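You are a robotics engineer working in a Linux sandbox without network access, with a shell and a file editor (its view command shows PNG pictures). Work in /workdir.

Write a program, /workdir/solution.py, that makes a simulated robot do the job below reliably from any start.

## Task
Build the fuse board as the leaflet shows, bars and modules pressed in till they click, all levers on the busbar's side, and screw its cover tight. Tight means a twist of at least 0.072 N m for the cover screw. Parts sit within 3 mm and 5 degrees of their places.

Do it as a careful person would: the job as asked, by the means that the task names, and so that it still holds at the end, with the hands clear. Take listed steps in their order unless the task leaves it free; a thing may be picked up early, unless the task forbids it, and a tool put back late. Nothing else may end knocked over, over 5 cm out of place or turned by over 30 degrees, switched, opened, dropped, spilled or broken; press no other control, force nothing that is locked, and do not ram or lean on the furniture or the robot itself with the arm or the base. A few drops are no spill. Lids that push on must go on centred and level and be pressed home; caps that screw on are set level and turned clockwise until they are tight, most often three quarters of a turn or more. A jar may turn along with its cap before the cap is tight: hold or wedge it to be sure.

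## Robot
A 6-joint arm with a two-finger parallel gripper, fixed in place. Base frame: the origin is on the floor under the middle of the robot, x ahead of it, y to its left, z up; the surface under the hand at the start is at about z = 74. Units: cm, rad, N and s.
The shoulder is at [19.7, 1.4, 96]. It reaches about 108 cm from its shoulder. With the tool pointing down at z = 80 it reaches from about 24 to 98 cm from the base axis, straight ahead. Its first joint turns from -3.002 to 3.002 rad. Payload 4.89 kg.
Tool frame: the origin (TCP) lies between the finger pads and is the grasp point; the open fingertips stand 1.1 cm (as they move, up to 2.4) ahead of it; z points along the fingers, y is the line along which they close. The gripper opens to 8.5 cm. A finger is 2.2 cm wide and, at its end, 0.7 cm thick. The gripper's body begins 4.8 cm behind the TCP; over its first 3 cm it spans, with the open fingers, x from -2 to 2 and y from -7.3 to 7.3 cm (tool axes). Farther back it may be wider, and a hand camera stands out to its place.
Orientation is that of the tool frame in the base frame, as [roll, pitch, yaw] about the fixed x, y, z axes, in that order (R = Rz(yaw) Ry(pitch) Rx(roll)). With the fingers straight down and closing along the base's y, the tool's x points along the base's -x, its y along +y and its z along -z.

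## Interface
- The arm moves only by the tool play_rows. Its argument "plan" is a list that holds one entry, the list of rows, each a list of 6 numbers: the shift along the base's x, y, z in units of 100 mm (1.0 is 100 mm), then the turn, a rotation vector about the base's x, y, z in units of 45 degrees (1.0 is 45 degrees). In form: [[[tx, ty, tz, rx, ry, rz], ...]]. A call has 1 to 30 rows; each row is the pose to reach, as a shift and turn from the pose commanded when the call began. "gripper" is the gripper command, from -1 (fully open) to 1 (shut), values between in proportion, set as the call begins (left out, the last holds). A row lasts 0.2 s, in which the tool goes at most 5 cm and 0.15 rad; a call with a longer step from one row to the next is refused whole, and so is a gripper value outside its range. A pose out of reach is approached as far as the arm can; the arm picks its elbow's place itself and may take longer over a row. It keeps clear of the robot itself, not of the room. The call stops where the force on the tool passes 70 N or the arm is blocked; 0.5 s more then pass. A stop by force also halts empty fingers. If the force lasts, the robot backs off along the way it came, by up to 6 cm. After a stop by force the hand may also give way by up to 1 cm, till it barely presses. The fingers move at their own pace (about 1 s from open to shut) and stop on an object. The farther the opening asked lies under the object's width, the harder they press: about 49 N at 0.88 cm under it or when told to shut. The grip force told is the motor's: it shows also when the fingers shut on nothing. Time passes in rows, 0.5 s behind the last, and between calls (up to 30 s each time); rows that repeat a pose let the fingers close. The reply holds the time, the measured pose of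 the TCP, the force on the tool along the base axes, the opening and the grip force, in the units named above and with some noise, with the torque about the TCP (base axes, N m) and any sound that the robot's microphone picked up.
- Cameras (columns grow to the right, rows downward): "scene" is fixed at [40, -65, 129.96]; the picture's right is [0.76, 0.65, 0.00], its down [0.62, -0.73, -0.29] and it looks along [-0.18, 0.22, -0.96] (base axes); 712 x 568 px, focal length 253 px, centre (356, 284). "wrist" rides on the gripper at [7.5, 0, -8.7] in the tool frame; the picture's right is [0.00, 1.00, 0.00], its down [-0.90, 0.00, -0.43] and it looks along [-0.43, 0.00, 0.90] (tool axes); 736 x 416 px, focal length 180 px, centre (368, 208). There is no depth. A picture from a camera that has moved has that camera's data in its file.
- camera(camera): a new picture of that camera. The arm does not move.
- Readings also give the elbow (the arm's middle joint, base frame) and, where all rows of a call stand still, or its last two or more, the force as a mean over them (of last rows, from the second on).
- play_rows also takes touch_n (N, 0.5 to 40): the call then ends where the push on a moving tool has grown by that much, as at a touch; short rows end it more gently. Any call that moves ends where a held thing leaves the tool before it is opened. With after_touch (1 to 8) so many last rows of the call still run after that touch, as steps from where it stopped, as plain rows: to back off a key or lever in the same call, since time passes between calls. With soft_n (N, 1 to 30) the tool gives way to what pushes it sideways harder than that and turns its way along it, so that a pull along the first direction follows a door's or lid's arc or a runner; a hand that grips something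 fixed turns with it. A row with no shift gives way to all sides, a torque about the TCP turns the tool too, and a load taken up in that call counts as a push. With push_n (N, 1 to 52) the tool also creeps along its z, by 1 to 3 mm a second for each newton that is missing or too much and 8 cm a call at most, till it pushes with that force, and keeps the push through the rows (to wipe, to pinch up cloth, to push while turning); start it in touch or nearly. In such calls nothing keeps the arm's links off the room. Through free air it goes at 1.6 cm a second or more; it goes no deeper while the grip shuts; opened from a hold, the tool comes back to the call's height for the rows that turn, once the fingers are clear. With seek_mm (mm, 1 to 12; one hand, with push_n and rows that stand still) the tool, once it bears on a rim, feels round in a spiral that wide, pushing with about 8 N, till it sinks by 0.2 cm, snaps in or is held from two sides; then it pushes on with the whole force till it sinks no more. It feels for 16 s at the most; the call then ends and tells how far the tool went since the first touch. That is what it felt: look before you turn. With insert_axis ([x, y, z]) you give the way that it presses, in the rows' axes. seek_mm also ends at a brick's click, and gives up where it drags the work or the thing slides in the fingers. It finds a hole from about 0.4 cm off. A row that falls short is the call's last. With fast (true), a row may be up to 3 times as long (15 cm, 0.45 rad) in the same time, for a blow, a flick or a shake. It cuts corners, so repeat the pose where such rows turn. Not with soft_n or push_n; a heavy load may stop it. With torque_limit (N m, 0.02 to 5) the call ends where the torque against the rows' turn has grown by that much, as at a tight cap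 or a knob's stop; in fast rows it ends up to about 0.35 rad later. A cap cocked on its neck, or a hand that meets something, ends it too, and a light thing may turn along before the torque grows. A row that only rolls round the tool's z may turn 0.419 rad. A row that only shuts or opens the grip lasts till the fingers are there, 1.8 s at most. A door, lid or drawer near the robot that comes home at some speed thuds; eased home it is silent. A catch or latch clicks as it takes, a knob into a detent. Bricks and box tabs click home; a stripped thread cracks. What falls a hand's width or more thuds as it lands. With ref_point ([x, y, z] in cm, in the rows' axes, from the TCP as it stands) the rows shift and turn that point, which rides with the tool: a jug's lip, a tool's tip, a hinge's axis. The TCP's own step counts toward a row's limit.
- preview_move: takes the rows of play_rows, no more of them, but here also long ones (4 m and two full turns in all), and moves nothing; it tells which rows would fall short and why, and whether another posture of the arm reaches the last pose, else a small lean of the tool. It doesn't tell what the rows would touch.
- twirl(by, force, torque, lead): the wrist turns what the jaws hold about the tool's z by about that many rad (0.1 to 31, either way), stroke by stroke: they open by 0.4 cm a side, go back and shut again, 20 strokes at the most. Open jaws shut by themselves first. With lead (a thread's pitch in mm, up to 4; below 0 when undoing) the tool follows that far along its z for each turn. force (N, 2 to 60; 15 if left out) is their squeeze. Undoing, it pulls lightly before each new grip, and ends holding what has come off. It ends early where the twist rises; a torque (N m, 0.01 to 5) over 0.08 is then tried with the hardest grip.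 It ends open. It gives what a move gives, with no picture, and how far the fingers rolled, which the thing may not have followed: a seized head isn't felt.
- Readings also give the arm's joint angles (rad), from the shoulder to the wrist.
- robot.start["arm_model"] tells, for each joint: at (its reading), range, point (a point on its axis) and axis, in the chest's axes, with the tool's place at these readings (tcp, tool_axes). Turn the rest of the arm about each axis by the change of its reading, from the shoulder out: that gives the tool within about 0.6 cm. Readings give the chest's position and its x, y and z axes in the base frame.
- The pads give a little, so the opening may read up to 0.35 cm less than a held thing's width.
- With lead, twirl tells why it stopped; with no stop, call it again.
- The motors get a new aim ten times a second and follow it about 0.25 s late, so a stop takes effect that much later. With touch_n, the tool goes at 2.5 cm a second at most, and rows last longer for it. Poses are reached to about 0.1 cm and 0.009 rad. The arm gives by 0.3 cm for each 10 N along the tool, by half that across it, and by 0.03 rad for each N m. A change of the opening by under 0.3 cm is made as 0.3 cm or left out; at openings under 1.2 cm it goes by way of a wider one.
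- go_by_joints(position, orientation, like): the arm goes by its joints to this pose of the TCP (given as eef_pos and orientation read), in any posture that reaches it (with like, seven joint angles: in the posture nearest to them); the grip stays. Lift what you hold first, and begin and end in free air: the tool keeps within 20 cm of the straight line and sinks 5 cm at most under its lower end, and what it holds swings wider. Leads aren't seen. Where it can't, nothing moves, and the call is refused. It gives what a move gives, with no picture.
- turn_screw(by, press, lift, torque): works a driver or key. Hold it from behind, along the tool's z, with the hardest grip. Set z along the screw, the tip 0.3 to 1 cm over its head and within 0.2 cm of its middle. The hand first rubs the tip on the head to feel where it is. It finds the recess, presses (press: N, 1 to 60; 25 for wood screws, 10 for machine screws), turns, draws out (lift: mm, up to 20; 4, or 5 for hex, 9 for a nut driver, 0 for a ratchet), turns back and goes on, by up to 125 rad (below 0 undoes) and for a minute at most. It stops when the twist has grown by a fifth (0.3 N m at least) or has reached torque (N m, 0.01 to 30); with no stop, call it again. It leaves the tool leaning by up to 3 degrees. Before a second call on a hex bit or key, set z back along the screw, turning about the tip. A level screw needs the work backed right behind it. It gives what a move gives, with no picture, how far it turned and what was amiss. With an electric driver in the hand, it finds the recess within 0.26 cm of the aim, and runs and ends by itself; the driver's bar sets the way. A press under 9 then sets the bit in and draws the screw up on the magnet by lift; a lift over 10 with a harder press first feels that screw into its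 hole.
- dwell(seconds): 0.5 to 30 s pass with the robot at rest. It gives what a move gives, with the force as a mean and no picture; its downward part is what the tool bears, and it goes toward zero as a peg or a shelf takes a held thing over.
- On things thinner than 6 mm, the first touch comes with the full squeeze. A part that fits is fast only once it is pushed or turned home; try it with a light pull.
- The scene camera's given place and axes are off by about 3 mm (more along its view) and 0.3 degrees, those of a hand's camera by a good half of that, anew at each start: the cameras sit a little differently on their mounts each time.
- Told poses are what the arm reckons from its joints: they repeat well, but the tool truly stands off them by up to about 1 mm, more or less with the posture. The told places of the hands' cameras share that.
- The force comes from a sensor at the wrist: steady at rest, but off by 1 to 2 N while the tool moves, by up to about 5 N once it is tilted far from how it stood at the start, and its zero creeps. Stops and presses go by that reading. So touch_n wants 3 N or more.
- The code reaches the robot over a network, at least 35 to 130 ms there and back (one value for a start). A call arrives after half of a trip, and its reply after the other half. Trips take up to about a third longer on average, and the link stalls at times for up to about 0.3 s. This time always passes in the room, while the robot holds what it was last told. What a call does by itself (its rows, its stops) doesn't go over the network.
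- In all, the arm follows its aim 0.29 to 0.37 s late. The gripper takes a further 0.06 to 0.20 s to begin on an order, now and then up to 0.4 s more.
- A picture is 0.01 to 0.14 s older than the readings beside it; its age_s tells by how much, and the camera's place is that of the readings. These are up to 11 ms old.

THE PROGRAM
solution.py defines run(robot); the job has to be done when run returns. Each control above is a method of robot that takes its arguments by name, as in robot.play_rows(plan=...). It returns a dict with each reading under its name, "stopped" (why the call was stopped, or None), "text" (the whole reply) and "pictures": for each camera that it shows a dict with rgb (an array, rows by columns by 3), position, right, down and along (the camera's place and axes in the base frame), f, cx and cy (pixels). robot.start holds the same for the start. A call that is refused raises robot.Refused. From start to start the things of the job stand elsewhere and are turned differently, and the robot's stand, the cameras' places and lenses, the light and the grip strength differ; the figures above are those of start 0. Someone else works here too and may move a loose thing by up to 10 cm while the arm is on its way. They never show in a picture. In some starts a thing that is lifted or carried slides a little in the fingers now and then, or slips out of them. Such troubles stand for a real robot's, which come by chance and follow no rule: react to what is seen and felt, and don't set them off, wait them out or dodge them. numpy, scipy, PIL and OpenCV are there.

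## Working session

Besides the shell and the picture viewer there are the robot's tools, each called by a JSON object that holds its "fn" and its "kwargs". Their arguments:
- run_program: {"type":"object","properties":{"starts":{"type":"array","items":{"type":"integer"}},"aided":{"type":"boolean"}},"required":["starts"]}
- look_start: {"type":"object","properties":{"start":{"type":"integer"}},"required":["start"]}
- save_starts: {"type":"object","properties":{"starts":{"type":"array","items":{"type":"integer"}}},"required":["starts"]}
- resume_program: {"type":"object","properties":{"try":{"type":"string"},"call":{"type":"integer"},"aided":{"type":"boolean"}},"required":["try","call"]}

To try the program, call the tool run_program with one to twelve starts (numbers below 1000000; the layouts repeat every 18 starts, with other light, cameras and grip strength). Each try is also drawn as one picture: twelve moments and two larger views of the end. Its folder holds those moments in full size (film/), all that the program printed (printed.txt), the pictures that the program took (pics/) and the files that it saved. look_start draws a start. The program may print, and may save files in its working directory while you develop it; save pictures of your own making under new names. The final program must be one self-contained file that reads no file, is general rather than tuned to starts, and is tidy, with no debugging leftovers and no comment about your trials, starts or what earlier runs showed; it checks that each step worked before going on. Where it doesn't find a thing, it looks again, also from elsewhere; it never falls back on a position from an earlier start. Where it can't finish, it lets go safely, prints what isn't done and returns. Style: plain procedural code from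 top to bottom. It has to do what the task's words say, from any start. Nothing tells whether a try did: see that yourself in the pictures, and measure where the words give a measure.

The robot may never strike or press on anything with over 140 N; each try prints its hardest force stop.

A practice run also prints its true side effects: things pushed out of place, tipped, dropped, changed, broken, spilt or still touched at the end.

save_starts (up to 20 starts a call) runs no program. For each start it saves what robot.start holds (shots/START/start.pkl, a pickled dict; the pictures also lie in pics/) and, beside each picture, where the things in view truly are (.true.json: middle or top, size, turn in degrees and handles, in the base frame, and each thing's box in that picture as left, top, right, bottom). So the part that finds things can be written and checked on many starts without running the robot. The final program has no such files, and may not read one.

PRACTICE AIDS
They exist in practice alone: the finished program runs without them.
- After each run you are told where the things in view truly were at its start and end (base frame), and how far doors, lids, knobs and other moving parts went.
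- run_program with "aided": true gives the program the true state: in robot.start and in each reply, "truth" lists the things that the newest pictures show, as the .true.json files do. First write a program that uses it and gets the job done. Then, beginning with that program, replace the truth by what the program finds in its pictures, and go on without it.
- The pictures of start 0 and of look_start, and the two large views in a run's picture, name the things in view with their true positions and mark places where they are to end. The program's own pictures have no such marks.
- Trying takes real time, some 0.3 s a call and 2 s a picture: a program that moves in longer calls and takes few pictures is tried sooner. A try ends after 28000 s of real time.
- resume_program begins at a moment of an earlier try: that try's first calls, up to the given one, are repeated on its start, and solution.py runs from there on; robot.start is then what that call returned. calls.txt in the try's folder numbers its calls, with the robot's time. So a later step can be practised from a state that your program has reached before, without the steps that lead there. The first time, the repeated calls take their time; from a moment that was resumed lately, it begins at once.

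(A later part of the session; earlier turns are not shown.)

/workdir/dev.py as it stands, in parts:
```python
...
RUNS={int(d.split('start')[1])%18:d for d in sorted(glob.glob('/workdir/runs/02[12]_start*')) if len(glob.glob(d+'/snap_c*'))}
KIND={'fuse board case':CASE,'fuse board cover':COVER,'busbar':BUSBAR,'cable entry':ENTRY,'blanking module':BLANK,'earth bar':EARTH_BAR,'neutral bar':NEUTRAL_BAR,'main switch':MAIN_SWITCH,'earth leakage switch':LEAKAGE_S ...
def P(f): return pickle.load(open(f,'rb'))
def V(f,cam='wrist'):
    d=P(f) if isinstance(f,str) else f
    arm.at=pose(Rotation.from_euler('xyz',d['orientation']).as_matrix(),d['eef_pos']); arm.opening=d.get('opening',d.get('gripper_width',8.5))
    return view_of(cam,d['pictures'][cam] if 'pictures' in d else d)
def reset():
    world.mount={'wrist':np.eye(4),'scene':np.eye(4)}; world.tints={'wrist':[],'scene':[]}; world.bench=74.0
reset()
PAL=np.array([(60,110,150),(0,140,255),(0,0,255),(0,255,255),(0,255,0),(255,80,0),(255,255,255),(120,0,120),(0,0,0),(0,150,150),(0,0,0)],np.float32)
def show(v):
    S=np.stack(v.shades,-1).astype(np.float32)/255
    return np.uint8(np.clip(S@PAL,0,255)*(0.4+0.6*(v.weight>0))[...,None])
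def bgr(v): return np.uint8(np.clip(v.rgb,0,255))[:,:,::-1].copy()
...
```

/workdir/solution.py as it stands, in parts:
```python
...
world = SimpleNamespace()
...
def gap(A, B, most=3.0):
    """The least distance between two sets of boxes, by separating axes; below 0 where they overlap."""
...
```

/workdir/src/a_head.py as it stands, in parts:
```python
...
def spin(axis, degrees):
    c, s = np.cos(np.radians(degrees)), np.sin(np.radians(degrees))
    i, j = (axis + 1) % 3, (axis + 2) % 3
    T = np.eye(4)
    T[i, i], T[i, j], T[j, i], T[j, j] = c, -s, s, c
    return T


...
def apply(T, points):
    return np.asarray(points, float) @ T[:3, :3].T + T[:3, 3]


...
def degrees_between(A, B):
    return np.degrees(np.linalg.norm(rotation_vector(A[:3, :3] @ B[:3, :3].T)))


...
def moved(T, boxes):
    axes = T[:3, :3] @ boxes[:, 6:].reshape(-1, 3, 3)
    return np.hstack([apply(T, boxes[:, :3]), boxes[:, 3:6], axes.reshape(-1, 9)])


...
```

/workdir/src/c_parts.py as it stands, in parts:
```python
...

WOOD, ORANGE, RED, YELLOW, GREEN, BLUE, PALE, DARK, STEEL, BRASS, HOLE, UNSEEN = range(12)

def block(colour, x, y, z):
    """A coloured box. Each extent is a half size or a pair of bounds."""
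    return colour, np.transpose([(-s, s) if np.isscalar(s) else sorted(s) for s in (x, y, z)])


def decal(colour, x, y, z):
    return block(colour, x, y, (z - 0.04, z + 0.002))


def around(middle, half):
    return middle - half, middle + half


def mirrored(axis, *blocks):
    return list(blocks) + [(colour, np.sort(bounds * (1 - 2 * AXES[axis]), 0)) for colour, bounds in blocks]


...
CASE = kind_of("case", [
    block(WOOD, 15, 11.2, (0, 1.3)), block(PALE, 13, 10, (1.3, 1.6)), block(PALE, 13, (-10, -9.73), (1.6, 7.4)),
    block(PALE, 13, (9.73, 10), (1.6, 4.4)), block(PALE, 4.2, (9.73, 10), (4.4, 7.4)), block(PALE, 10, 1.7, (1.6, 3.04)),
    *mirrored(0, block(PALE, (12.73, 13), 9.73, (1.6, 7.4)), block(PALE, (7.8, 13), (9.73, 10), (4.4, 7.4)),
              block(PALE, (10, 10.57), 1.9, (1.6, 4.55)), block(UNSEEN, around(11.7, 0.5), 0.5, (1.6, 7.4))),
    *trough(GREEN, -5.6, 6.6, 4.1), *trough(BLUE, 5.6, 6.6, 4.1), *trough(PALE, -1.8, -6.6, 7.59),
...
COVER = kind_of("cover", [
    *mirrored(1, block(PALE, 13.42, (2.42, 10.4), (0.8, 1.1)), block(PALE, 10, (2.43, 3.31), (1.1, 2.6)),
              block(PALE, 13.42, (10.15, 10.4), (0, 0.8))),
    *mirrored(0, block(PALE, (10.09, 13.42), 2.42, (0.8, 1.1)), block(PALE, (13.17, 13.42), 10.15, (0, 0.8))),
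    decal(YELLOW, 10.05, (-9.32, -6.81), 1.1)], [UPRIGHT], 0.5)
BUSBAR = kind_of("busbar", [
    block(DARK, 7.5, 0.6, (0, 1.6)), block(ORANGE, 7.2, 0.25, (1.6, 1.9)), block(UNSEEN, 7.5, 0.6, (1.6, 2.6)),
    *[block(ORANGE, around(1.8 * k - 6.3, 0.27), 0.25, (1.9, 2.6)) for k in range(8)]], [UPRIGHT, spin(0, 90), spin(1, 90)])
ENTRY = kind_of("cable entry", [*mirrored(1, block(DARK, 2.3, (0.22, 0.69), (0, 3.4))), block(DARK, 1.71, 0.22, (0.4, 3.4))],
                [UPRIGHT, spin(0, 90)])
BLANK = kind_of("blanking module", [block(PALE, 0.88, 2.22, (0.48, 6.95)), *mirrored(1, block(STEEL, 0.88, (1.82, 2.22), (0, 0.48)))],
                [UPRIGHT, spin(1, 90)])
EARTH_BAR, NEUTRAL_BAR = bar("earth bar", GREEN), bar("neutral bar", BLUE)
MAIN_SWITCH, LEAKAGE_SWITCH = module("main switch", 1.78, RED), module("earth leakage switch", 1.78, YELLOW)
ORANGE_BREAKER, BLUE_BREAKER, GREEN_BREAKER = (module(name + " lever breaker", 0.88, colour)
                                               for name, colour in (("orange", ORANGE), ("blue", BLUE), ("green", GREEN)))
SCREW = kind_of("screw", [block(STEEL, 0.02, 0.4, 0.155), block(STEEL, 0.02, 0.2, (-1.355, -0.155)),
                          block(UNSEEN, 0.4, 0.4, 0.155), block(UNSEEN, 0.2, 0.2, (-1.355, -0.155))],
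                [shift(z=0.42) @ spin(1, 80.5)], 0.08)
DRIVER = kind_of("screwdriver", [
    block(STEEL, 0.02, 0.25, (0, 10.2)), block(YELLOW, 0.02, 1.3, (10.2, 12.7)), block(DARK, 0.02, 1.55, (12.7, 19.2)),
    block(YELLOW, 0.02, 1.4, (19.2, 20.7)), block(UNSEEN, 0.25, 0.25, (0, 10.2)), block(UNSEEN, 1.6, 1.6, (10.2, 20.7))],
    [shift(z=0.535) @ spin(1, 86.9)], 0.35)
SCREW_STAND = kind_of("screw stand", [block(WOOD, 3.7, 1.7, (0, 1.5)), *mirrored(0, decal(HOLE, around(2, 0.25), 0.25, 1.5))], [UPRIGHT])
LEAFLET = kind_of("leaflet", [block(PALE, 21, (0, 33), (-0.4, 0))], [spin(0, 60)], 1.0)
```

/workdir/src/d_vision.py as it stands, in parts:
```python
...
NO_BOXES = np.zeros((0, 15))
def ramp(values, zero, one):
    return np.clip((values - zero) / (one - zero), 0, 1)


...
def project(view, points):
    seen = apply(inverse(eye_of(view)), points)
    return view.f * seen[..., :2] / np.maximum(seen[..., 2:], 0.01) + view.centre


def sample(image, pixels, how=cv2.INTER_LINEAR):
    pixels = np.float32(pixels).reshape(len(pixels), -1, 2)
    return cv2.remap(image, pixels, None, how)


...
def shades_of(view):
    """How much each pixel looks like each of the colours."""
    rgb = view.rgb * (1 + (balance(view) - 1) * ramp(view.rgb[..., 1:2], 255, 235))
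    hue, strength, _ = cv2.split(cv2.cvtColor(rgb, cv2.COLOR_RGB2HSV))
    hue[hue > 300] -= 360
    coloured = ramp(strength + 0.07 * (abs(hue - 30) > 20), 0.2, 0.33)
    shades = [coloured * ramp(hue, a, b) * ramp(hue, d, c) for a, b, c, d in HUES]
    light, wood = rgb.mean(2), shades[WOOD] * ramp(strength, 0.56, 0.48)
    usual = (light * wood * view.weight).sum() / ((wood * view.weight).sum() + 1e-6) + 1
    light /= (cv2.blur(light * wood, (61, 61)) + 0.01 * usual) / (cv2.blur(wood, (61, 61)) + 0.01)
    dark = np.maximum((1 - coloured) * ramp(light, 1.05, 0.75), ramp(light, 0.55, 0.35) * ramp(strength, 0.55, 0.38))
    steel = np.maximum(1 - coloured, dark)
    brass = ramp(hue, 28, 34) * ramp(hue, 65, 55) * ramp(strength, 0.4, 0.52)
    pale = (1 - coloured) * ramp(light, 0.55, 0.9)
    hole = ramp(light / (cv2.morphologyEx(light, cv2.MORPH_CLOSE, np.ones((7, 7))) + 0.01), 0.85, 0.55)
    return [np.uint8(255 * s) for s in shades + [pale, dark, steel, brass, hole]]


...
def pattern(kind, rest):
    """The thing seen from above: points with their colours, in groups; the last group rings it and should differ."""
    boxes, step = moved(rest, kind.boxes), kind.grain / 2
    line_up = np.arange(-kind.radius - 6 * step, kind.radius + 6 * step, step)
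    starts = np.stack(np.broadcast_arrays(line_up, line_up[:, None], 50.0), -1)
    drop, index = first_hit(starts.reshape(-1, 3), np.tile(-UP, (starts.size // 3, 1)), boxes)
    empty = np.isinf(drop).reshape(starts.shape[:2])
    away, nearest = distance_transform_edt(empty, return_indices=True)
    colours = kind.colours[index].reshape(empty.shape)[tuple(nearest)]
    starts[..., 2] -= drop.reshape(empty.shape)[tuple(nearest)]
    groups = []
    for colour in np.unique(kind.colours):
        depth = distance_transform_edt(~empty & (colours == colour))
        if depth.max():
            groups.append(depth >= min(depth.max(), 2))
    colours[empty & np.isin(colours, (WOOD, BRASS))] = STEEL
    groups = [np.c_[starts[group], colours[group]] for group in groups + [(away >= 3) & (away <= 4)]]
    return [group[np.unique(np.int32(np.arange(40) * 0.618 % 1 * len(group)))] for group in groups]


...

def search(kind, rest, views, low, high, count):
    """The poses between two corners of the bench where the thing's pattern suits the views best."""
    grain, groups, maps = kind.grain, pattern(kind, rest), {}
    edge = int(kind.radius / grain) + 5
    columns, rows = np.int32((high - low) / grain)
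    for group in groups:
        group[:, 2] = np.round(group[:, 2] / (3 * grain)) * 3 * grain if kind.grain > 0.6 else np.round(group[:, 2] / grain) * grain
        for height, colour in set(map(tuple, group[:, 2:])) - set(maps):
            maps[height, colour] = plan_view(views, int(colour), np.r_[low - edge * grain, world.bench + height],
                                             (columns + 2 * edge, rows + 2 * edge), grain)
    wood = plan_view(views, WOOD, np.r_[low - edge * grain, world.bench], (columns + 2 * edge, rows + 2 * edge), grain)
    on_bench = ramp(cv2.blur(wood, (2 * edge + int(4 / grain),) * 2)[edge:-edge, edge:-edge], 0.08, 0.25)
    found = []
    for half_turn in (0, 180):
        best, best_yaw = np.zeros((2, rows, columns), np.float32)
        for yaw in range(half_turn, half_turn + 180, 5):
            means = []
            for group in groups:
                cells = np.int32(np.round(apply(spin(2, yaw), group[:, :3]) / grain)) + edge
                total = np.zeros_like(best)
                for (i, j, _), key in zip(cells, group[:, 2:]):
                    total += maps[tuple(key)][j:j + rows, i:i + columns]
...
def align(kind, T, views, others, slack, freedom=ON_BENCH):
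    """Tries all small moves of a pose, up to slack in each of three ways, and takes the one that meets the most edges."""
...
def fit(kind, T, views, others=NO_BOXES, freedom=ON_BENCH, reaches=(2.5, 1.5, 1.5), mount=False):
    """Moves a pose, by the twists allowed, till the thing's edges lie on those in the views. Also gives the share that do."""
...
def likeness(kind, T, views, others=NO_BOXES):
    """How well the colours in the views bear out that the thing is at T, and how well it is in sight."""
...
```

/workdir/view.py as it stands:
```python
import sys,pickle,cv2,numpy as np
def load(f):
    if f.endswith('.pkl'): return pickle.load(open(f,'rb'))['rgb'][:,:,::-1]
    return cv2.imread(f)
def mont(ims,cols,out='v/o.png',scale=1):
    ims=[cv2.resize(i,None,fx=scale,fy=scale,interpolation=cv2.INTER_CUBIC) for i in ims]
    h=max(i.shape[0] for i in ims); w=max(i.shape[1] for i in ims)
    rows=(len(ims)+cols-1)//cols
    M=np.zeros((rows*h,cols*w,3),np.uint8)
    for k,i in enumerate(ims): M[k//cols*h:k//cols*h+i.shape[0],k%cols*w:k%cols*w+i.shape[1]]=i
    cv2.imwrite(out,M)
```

```bash
cd /workdir && python3 - <<'E'
s=open('/workdir/src/d_vision.py').read()
s=s.replace("""    empty = np.isinf(drop).reshape(starts.shape[:2])
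""","""    empty = (np.isinf(drop) | (kind.colours[index] == WOOD)).reshape(starts.shape[:2])
""")
s=s.replace("colours[empty & np.isin(colours, (WOOD, BRASS))] = STEEL","colours[empty & (colours == BRASS)] = STEEL")
open('/workdir/src/d_vision.py','w').write(s)
s=open('/workdir/src/c_parts.py').read()
s=s.replace("block(WOOD, 3.7, 1.7, (0, 1.5)), *mirrored(0, decal(HOLE, around(2, 0.25), 0.25, 1.5))","block(WOOD, 3.7, 1.7, (0, 1.2)), *mirrored(0, decal(HOLE, around(2, 0.25), 0.25, 1.2))")
open('/workdir/src/c_parts.py','w').write(s)
E
cat > t2.py <<'E'
from dev import *
M=P('v/mounts.pkl')
lays=[int(a) for a in sys.argv[1:]] or sorted(RUNS)
def best_views(vs,T,k,n=4):
    p=apply(T,k.middle)[None]
    return sorted(vs,key=lambda v:-sample(v.weight,project(v,p))[0,0])[:n]
WANT=[(CASE,1),(COVER,1),(LEAFLET,1),(DRIVER,1),(MAIN_SWITCH,1),(LEAKAGE_SWITCH,1),(EARTH_BAR,1),(NEUTRAL_BAR,1),(GREEN_BREAKER,2),(BLUE_BREAKER,2),(ORANGE_BREAKER,2),(BUSBAR,1),(BLANK,1),(ENTRY,2),(SCREW_STAND,1)]
NAME={v.name:k for k,v in KIND.items()}
for lay in lays:
    reset(); world.mount['wrist']=M[lay]; d=RUNS[lay]; vs=[V(g) for g in sorted(glob.glob(d+'/snap_s*'))]; tr=P(d+'/start.pkl')['truth']
    C=np.array([t['centre'][:2] for t in tr]); low,high=C.min(0)-20,C.max(0)+20
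    known=NO_BOXES; txt=[]; t0=time.time(); found=[]
    for k,n in WANT:
        out=[]; name=NAME.get(k.name)
        for r,rest in enumerate(k.rests):
            if k is BUSBAR and r==2: continue
            c=[(s,T) for s,T in search(k,rest,vs,low,high,40) if gap(moved(T,k.bulk),known)>-.6][:4+2*n]
            for sc,T in c:
                bv=best_views(vs,T,k); T=align(k,T,bv,known,2.5*k.grain); T,sup=fit(k,T,bv,known); li,w=likeness(k,T,vs,known)
                out.append((sup*li,sup,li,r,T))
        out.sort(key=lambda o:-o[0]); s=k.name[:7]+':'
        for _ in range(n):
            out=[o for o in out if gap(moved(o[4],k.bulk),known)>-.3]
            if not out: s+=' NONE'; break
            q,sup,li,r,T=out[0]; known=np.vstack([known,moved(T,k.bulk)]); found.append((k.name,T))
            e=min([np.linalg.norm(apply(T,k.middle)-t['centre']) for t in tr if t['name']==name] or [0])
            s+=f" {q:.2f}"+(f" ERR{e:.1f}" if e>.3 else '')
            alt=[o[0] for o in out if degrees_between(o[4],T)>20 and np.linalg.norm(apply(o[4],k.middle)-apply(T,k.middle))<2 and k not in (ENTRY,SCREW_STAND)]
            if alt and alt[0]>.75*q: s+=f'(flip {alt[0]:.2f})'
        out=[o for o in out if gap(moved(o[4],k.bulk),known)>-.3]
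        txt.append(s+(f'|{out[0][0]:.2f}' if out else ''))
    print(lay,f'{time.time()-t0:.0f}s',' '.join(txt),flush=True); pickle.dump(found,open(f'v/found{lay}.pkl','wb'))
E
export OMP_NUM_THREADS=1 OPENBLAS_NUM_THREADS=1; (python3 t2.py 0 1 2 3 4 6 7 8 > v/a.txt &  python3 t2.py 9 10 11 12 13 14 15 17 > v/b.txt; wait); cat v/a.txt v/b.txt
```

```text
0 18s case: 0.49 cover: 0.79 leaflet: 0.65|0.30 screwdr: 0.26 main sw: 0.48|0.04 earth l: 0.65|0.08 earth b: 0.60|0.07 neutral: 0.70|0.06 green l: 0.51 0.43|0.04 blue le: 0.54 0.40|0.06 orange : 0.63 0.49|0.23 busbar: 0.63(flip 0.63)|0.04 blankin: 0.76|0.14 cable e: 0.47 0.46|0.25 screw s: 0.62
1 18s case: 0.27 cover: 0.33|0.01 leaflet: 0.32|0.03 screwdr: 0.21 main sw: 0.40|0.04 earth l: 0.50|0.04 earth b: 0.48 neutral: 0.41|0.04 green l: 0.30 0.29 blue le: 0.31 0.28|0.03 orange : 0.47 0.09 ERR49.2|0.07 busbar: 0.51|0.04 blankin: 0.37(flip 0.29)|0.08 cable e: 0.47 0.45|0.13 screw s: 0.02|0.01
2 19s case: 0.51 cover: 0.70|0.06 leaflet: 0.64|0.30 screwdr: 0.36|0.02 main sw: 0.52|0.04 earth l: 0.65|0.06 earth b: 0.75|0.05 neutral: 0.81|0.06 green l: 0.55 0.52|0.15 blue le: 0.67 0.48 orange : 0.60 0.58|0.17 busbar: 0.47(flip 0.47)|0.07 blankin: 0.81|0.37 cable e: 0.72 0.55|0.31 screw s: 0.75
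3 22s case: 0.48 cover: 0.60 leaflet: 0.56|0.09 screwdr: 0.42 main sw: 0.52 earth l: 0.61|0.07 earth b: 0.58|0.04 neutral: 0.62|0.04 green l: 0.60 0.42 blue le: 0.43 0.38|0.04 orange : 0.44 0.35|0.12 busbar: 0.82|0.03 blankin: 0.63|0.11 cable e: 0.65 0.61|0.27 screw s: 0.70
4 18s case: 0.55 cover: 0.53 leaflet: 0.29|0.05 screwdr: 0.27 main sw: 0.40|0.05 earth l: 0.60|0.03 earth b: 0.84|0.03 neutral: 0.68|0.08 green l: 0.49 0.48|0.09 blue le: 0.55 0.40 orange : 0.76 0.36|0.23 busbar: 0.64|0.09 blankin: 0.95|0.18 cable e: 0.78 0.56|0.19 screw s: 0.61|0.15
6 20s case: 0.28 cover: 0.51|0.06 leaflet: 0.34|0.25 screwdr: 0.40|0.01 main sw: 0.39|0.06 earth l: 0.53(flip 0.44)|0.06 earth b: 0.54|0.03 neutral: 0.44|0.02 green l: 0.33 0.30|0.03 blue le: 0.39 0.38|0.03 orange : 0.52 0.36|0.18 busbar: 0.46|0.14 blankin: 0.61|0.26 cable e: 0.47 0.35|0.15 screw s: 0.09|0.01
7 19s case: 0.43 cover: 0.68 leaflet: 0.59|0.17 screwdr: 0.41 main sw: 0.47|0.05 earth l: 0.63|0.07 earth b: 0.51|0.03 neutral: 0.56|0.03 green l: 0.39 0.38|0.01 blue le: 0.63 0.54|0.02 orange : 0.40 0.37|0.11 busbar: 0.76|0.07 blankin: 0.67|0.14 cable e: 0.53 0.40|0.23 screw s: 0.07
8 19s case: 0.34 cover: 0.50 leaflet: 0.37|0.32 screwdr: 0.21 main sw: 0.51|0.02 earth l: 0.47|0.07 earth b: 0.46(flip 0.38)|0.14 neutral: 0.78|0.08 green l: 0.33 0.32 ERR0.3(flip 0.31)|0.01 blue le: 0.40 0.24 ERR0.3|0.03 orange : 0.34 0.13 ERR45.4(flip 0.11)|0.12 busbar: 0.43(flip 0.40)|0.05 blankin: 0.15 ERR34.3|0.11 cable e: 0.44 ERR0.5 0.33 ERR0.3|0.26 screw s: 0.61|0.01
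9 20s case: 0.49 cover: 0.64|0.04 leaflet: 0.62|0.05 screwdr: 0.38|0.14 main sw: 0.76|0.05 earth l: 0.61|0.15 earth b: 0.83|0.11 neutral: 0.40|0.02 green l: 0.53 0.43|0.04 blue le: 0.56 0.50 orange : 0.58 0.53|0.21 busbar: 0.49|0.16 blankin: 0.70|0.17 cable e: 0.73 0.49|0.24 screw s: 0.80|0.12
10 19s case: 0.49 cover: 0.72 leaflet: 0.47|0.07 screwdr: 0.28 main sw: 0.36|0.02 earth l: 0.53|0.06 earth b: 0.65|0.02 neutral: 0.59 green l: 0.44 0.32|0.05 blue le: 0.64 0.45|0.04 orange : 0.48 0.15 ERR38.6(flip 0.13)|0.12 busbar: 0.58|0.06 blankin: 0.77|0.08 cable e: 0.65 0.51|0.21 screw s: 0.88
11 23s case: 0.47 cover: 0.67 leaflet: 0.34|0.06 screwdr: 0.48|0.01 main sw: 0.75|0.09 earth l: 0.61|0.06 earth b: 0.64|0.04 neutral: 0.62 green l: 0.47 0.35|0.12 blue le: 0.57 0.42 orange : 0.67 0.42|0.17 busbar: 0.64|0.03 blankin: 0.81|0.18 cable e: 0.51 0.50|0.22 screw s: 0.85|0.01
12 21s case: 0.38 cover: 0.33|0.02 leaflet: 0.60|0.08 screwdr: 0.19 main sw: 0.53|0.03 earth l: 0.48|0.08 earth b: 0.68|0.06 neutral: 0.50|0.04 green l: 0.62 0.46|0.10 blue le: 0.45 0.36|0.05 orange : 0.65 0.58|0.11 busbar: 0.56|0.14 blankin: 0.68|0.11 cable e: 0.70 0.46|0.23 screw s: 0.63|0.01
13 21s case: 0.32 cover: 0.60 leaflet: 0.42|0.11 screwdr: 0.46 main sw: 0.40|0.02 earth l: 0.53|0.05 earth b: 0.59|0.04 neutral: 0.53|0.04 green l: 0.43 0.38|0.09 blue le: 0.67 0.46|0.01 orange : 0.59 0.43|0.11 busbar: 0.69|0.09 blankin: 0.60|0.13 cable e: 0.63 0.58|0.25 screw s: 0.64|0.16
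14 19s case: 0.23 cover: 0.67 leaflet: 0.51|0.23 screwdr: 0.39 main sw: 0.54|0.01 earth l: 0.38|0.08 earth b: 0.66 neutral: 0.58|0.01 green l: 0.49 0.36|0.04 blue le: 0.54 0.31 orange : 0.70 0.58|0.14 busbar: 0.63|0.07 blankin: 0.36|0.14 cable e: 0.57 0.43|0.26 screw s: 0.12|0.03
15 18s case: 0.28 cover: 0.40 leaflet: 0.24|0.04 screwdr: 0.38 main sw: 0.47|0.06 earth l: 0.56|0.03 earth b: 0.55|0.03 neutral: 0.48|0.03 green l: 0.47 0.31|0.05 blue le: 0.48 0.42 orange : 0.48 0.36|0.13 busbar: 0.45|0.07 blankin: 0.68|0.11 cable e: 0.47 0.41|0.24 screw s: 0.14|0.08
17 19s case: 0.39 cover: 0.50|0.02 leaflet: 0.41 screwdr: 0.42|0.01 main sw: 0.47|0.05 earth l: 0.50|0.06 earth b: 0.69|0.04 neutral: 0.51|0.03 green l: 0.55 0.34|0.05 blue le: 0.52 0.51|0.05 orange : 0.67 0.10 ERR64.3|0.09 busbar: 0.72|0.06 blankin: 0.67|0.16 cable e: 0.63 0.60|0.34 screw s: 0.61|0.01
```

```bash
cd /workdir && cat > t6.py <<'E'
from dev import *
M=P('v/mounts.pkl'); ims=[]
def best_views(vs,p,n=4): return sorted(vs,key=lambda v:-sample(v.weight,project(v,np.array([p],float)))[0,0])[:n]
def crop(v,p,r=35,s=3,im=None):
    u=project(v,np.array([p],float))[0]; return cv2.resize(cv2.getRectSubPix(bgr(v) if im is None else im,(2*r,2*r),tuple(map(float,u))),None,fx=s,fy=s,interpolation=cv2.INTER_CUBIC)
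for lay,name in ((1,'orange'),(8,'orange'),(10,'orange'),(17,'orange'),(8,'blank'),(1,'stand'),(6,'stand'),(7,'stand'),(14,'stand')):
    reset(); world.mount['wrist']=M[lay]; d=RUNS[lay]; vs=[V(g) for g in sorted(glob.glob(d+'/snap_s*'))]; tr=P(d+'/start.pkl')['truth']; F=P(f'v/found{lay}.pkl')
    if name=='stand': p=apply(dict(F)['screwdriver'],DRIVER.middle)+[-5,5,0]
    else:
        p=max([t['centre'] for t in tr if name in t['name']],key=lambda c:min(np.linalg.norm(T[:2,3]-c[:2]) for n,T in F if name in n)); p=np.array(p)
        k=ORANGE_BREAKER if name=='orange' else BLANK
        print(lay,[(round(float(s),2),T[:2,3].round(1)) for s,T in search(k,k.rests[name=='blank'],vs,p[:2]-3,p[:2]+3,2)],p)
    v=best_views(vs,p)[0]; ims+=[crop(v,p),crop(v,p,im=show(v) if name!='stand' else cv2.cvtColor(v.shades[HOLE],8))]
mont(ims,6)
E
python3 t6.py
```

```text
1 [(0.51, array([ 47.8, -54.1])), (0.35, array([ 47.8, -53.8]))] [ 48.  -54.1  77.9]
8 [(0.41, array([ 42. , -57.4])), (0.39, array([ 41.6, -57.2]))] [ 42.3 -57.2  77.9]
10 [(0.45, array([ 27., -76.])), (0.37, array([ 27.3, -75.2]))] [ 27.3 -75.7  77.9]
17 [(0.46, array([ 34. , -63.1])), (0.36, array([ 34. , -62.4]))] [ 34.  -63.1  77.9]
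8 [(0.83, array([ 78.5, -30.5])), (0.79, array([ 81.2, -32. ]))] [ 81.5 -32.2  74.9]
```

View /workdir/v/o.png

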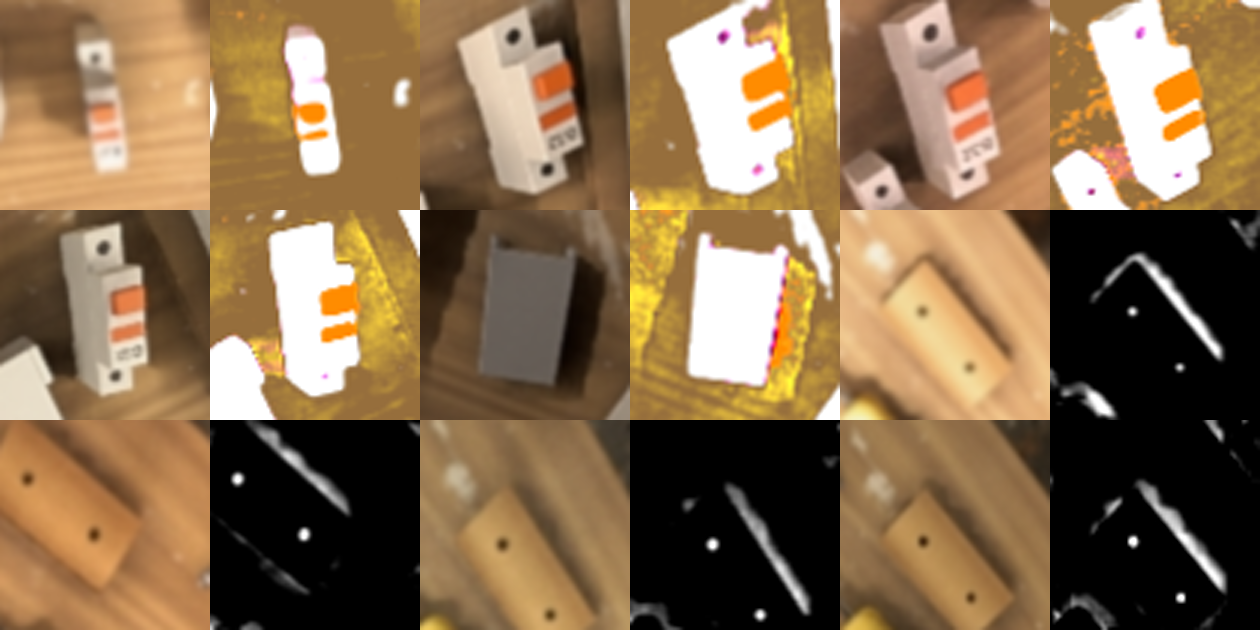

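```bash
cd /workdir && python3 - <<'E'
s=open('/workdir/src/d_vision.py').read()
s=s.replace("""    hole = ramp(light / (cv2.morphologyEx(light, cv2.MORPH_CLOSE, np.ones((7, 7))) + 0.01), 0.85, 0.55)
""","""    hole = ramp(light / (cv2.erode(light, cv2.circle(np.zeros((9, 9), np.uint8), (4, 4), 4, 1)) + 0.01), 0.95, 0.7)
    glint = (1 - coloured) * ramp(cv2.erode(light, np.ones((5, 5))), 0.85, 0.6)
""").replace("[pale, dark, steel, brass, hole]","[pale, dark, np.maximum(glint, dark), brass, hole, steel]")
s=s.replace("def search(kind, rest, views, low, high, count):","def search(kind, rest, views, low, high, count, others=NO_BOXES):")
s=s.replace("""    found = []
    for half_turn""","""    for box in others:
        corners = box[:3] + (np.indices((2, 2, 2)).reshape(3, -1).T * 2 - 1) * box[3:6] @ box[6:].reshape(3, 3).T
        cv2.fillConvexPoly(on_bench, cv2.convexHull(np.int32((corners[:, :2] - low) / grain + 0.5)), 0)
    found = []
    for half_turn""")
s=s.replace("colours[empty & (colours == BRASS)] = STEEL","colours[empty & (colours == BRASS)] = PLAIN")
s=s.replace("ramp(cv2.blur(wood, (2 * edge + int(4 / grain),) * 2)[edge:-edge, edge:-edge], 0.08, 0.25)","ramp(cv2.blur(wood, (2 * edge + int(4 / grain),) * 2)[edge:-edge, edge:-edge], 0.08, 0.25).copy()")
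open('/workdir/src/d_vision.py','w').write(s)
s=open('/workdir/src/c_parts.py').read()
s=s.replace("HOLE, UNSEEN = range(12)","HOLE, PLAIN, UNSEEN = range(13)").replace("block(STEEL, 0.88, (1.82","block(PLAIN, 0.88, (1.82").replace("spin(1, 80.5)], 0.08)","spin(1, 80.5)], 0.15)")
open('/workdir/src/c_parts.py','w').write(s)
s=open('t2.py').read()
s=s.replace("search(k,rest,vs,low,high,40)","search(k,rest,vs,low,high,40,known)")
open('t2.py','w').write(s)
E
sed -i 's/(0,150,150),(0,0,0)\]/(0,150,150),(0,0,0),(0,0,0)]/' dev.py
cat > t7.py <<'E'
from dev import *
M=P('v/mounts.pkl'); ims=[]
KN={k.name:k for k in list(KIND.values())+[DRIVER,SCREW_STAND,LEAFLET]}
def best_views(vs,p,n=4): return sorted(vs,key=lambda v:-sample(v.weight,project(v,np.array([p],float)))[0,0])[:n]
def crop(v,p,r=13,s=4):
    u=project(v,np.array([p],float))[0]; return cv2.resize(cv2.getRectSubPix(bgr(v),(2*r,2*r),tuple(map(float,u))),None,fx=s,fy=s,interpolation=cv2.INTER_CUBIC)
for lay in sorted(RUNS):
    reset(); world.mount['wrist']=M[lay]; d=RUNS[lay]; vs=[V(g) for g in sorted(glob.glob(d+'/snap_s*'))]; F=P(f'v/found{lay}.pkl')
    C=np.array([T[:2,3] for n,T in F]); low,high=C.min(0)-12,C.max(0)+12; known=np.vstack([moved(T,KN[n].bulk) for n,T in F]); t0=time.time()
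    out=[]
    for s,T in search(SCREW,SCREW.rests[0],vs,low,high,40,known):
        if gap(moved(T,SCREW.bulk),known)>0 and all(np.linalg.norm(T[:3,3]-o[1][:3,3])>2 for o in out): out.append((s,T))
    print(lay,round(time.time()-t0,1),[T[:2,3].round(0).tolist() for s,T in out[:3]])
    for s,T in (out+out*6)[:6]:
        p=apply(T,SCREW.middle); im=crop(best_views(vs,p)[0],p); cv2.putText(im,f'{lay} {s:.2f}',(2,12),0,.45,(255,255,0)); ims.append(im)
mont(ims,12)
E
export OMP_NUM_THREADS=1 OPENBLAS_NUM_THREADS=1; (python3 t2.py 0 1 2 3 4 6 7 8 > v/a.txt &  python3 t2.py 9 10 11 12 13 14 15 17 > v/b.txt; wait); cat v/a.txt v/b.txt | sed -E 's/ (main sw|earth l|earth b|neutral|green l|blue le|busbar|cover): [0-9. |]*//g'; python3 t7.py
```

```text
0 18s case: 0.49leaflet: 0.65|0.30 screwdr: 0.26|0.03earth l: 0.65|0.08neutral: 0.70|0.06blue le: 0.54 0.40|0.06 orange : 0.63 0.49|0.23(flip 0.63)|0.04 blankin: 0.76|0.14 cable e: 0.47 0.46|0.25 screw s: 0.65|0.06
1 18s case: 0.27leaflet: 0.32|0.03 screwdr: 0.22earth l: 0.50|0.04neutral: 0.41|0.04blue le: 0.31 0.28|0.03 orange : 0.47 0.09 ERR49.2|0.07blankin: 0.37(flip 0.29)|0.08 cable e: 0.47 0.45|0.13 screw s: 0.38|0.06
2 19s case: 0.51leaflet: 0.64|0.30 screwdr: 0.36|0.03earth l: 0.65|0.07neutral: 0.81|0.06blue le: 0.67 0.48 orange : 0.60 0.58|0.17(flip 0.47)|0.07 blankin: 0.81|0.37 cable e: 0.72 0.55|0.31 screw s: 0.74|0.01
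3 22s case: 0.48leaflet: 0.56|0.09 screwdr: 0.40earth l: 0.61|0.07neutral: 0.62|0.04blue le: 0.43 0.38|0.04 orange : 0.44 0.35|0.12blankin: 0.63|0.11 cable e: 0.65 0.61|0.27 screw s: 0.74|0.01
4 19s case: 0.55leaflet: 0.29|0.05 screwdr: 0.28|0.04earth l: 0.60|0.03neutral: 0.68|0.08blue le: 0.55 0.40 orange : 0.76 0.36|0.23blankin: 0.95|0.18 cable e: 0.78 0.56|0.19 screw s: 0.60|0.07
6 20s case: 0.28leaflet: 0.34|0.25 screwdr: 0.35earth l: 0.53(flip 0.44)|0.06neutral: 0.44|0.02blue le: 0.39 0.38|0.03 orange : 0.52 0.36|0.18blankin: 0.61|0.26 cable e: 0.47 0.35|0.15 screw s: 0.43
7 20s case: 0.43leaflet: 0.59|0.17 screwdr: 0.40|0.05earth l: 0.63|0.07neutral: 0.56|0.04blue le: 0.63 0.54|0.02 orange : 0.40 0.37|0.11blankin: 0.67|0.14 cable e: 0.53 0.40|0.23 screw s: 0.62|0.01
8 20s case: 0.34leaflet: 0.37|0.32 screwdr: 0.21earth l: 0.47|0.07(flip 0.38)|0.14green l: 0.33 0.32 ERR0.3(flip 0.31)|0.01ERR0.3|0.03 orange : 0.34 0.13 ERR45.4(flip 0.11)|0.12(flip 0.40)|0.05 blankin: 0.15 ERR34.3|0.11 cable e: 0.44 ERR0.5 0.33 ERR0.3|0.26 screw s: 0.60
9 20s case: 0.49leaflet: 0.62|0.05 screwdr: 0.40|0.14earth l: 0.61|0.15neutral: 0.40|0.02blue le: 0.56 0.50 orange : 0.58 0.53|0.21blankin: 0.70|0.17 cable e: 0.73 0.49|0.24 screw s: 0.79|0.01
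10 19s case: 0.49leaflet: 0.47|0.07 screwdr: 0.28earth l: 0.53|0.06neutral: 0.59|0.03blue le: 0.64 0.45|0.04 orange : 0.48 0.15 ERR38.6(flip 0.13)|0.12blankin: 0.77|0.08 cable e: 0.65 0.51|0.21 screw s: 0.88
11 23s case: 0.47leaflet: 0.34|0.06 screwdr: 0.48|0.01earth l: 0.61|0.06neutral: 0.62blue le: 0.57 0.42 orange : 0.67 0.42|0.17blankin: 0.81|0.18 cable e: 0.51 0.50|0.22 screw s: 0.85
12 19s case: 0.38leaflet: 0.60|0.08 screwdr: 0.20earth l: 0.48|0.08neutral: 0.50|0.04blue le: 0.45 0.36|0.05 orange : 0.65 0.58|0.11blankin: 0.68|0.11 cable e: 0.70 0.46|0.23 screw s: 0.64
13 21s case: 0.32leaflet: 0.42|0.11 screwdr: 0.43|0.03earth l: 0.53|0.05neutral: 0.53|0.06blue le: 0.67 0.46|0.01 orange : 0.59 0.43|0.11blankin: 0.60|0.13 cable e: 0.63 0.58|0.25 screw s: 0.65|0.01
14 20s case: 0.23leaflet: 0.51|0.23 screwdr: 0.37earth l: 0.38|0.08neutral: 0.58|0.01blue le: 0.54 0.31 orange : 0.70 0.58|0.14blankin: 0.36|0.14 cable e: 0.57 0.43|0.26 screw s: 0.43
15 19s case: 0.28leaflet: 0.24|0.04 screwdr: 0.37earth l: 0.56|0.03neutral: 0.48|0.03blue le: 0.48 0.42 orange : 0.48 0.36|0.13blankin: 0.68|0.11 cable e: 0.47 0.41|0.24 screw s: 0.59|0.06
17 21s case: 0.39leaflet: 0.41 screwdr: 0.39|0.01earth l: 0.50|0.06neutral: 0.51|0.04blue le: 0.52 0.51|0.05 orange : 0.67 0.10 ERR64.3|0.09blankin: 0.67|0.16 cable e: 0.63 0.60|0.34 screw s: 0.60
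0 0.7 [[96.0, -18.0], [32.0, -48.0], [58.0, -21.0]]
1 0.7 [[31.0, -16.0], [31.0, -19.0], [29.0, -23.0]]
2 0.8 [[27.0, -41.0], [69.0, -13.0], [75.0, -16.0]]
3 0.7 [[96.0, -1.0], [79.0, -3.0], [83.0, 1.0]]
4 0.7 [[63.0, -12.0], [65.0, -16.0], [34.0, -30.0]]
6 0.8 [[50.0, -16.0], [37.0, -30.0], [35.0, -29.0]]
7 0.8 [[72.0, -80.0], [66.0, 12.0], [70.0, 17.0]]
8 0.8 [[70.0, -7.0], [59.0, -18.0], [97.0, -4.0]]
9 0.9 [[59.0, -18.0], [29.0, -30.0], [75.0, 6.0]]
10 0.8 [[65.0, -27.0], [74.0, -0.0], [81.0, -112.0]]
11 0.9 [[72.0, -5.0], [61.0, 19.0], [80.0, 7.0]]
12 0.8 [[57.0, -32.0], [28.0, -36.0], [16.0, -78.0]]
13 0.8 [[25.0, -21.0], [28.0, -27.0], [86.0, -58.0]]
14 0.8 [[69.0, -3.0], [93.0, -9.0], [74.0, 14.0]]
15 0.7 [[28.0, -27.0], [21.0, -34.0], [56.0, -6.0]]
17 0.9 [[41.0, -25.0], [40.0, -29.0], [88.0, 1.0]]
```

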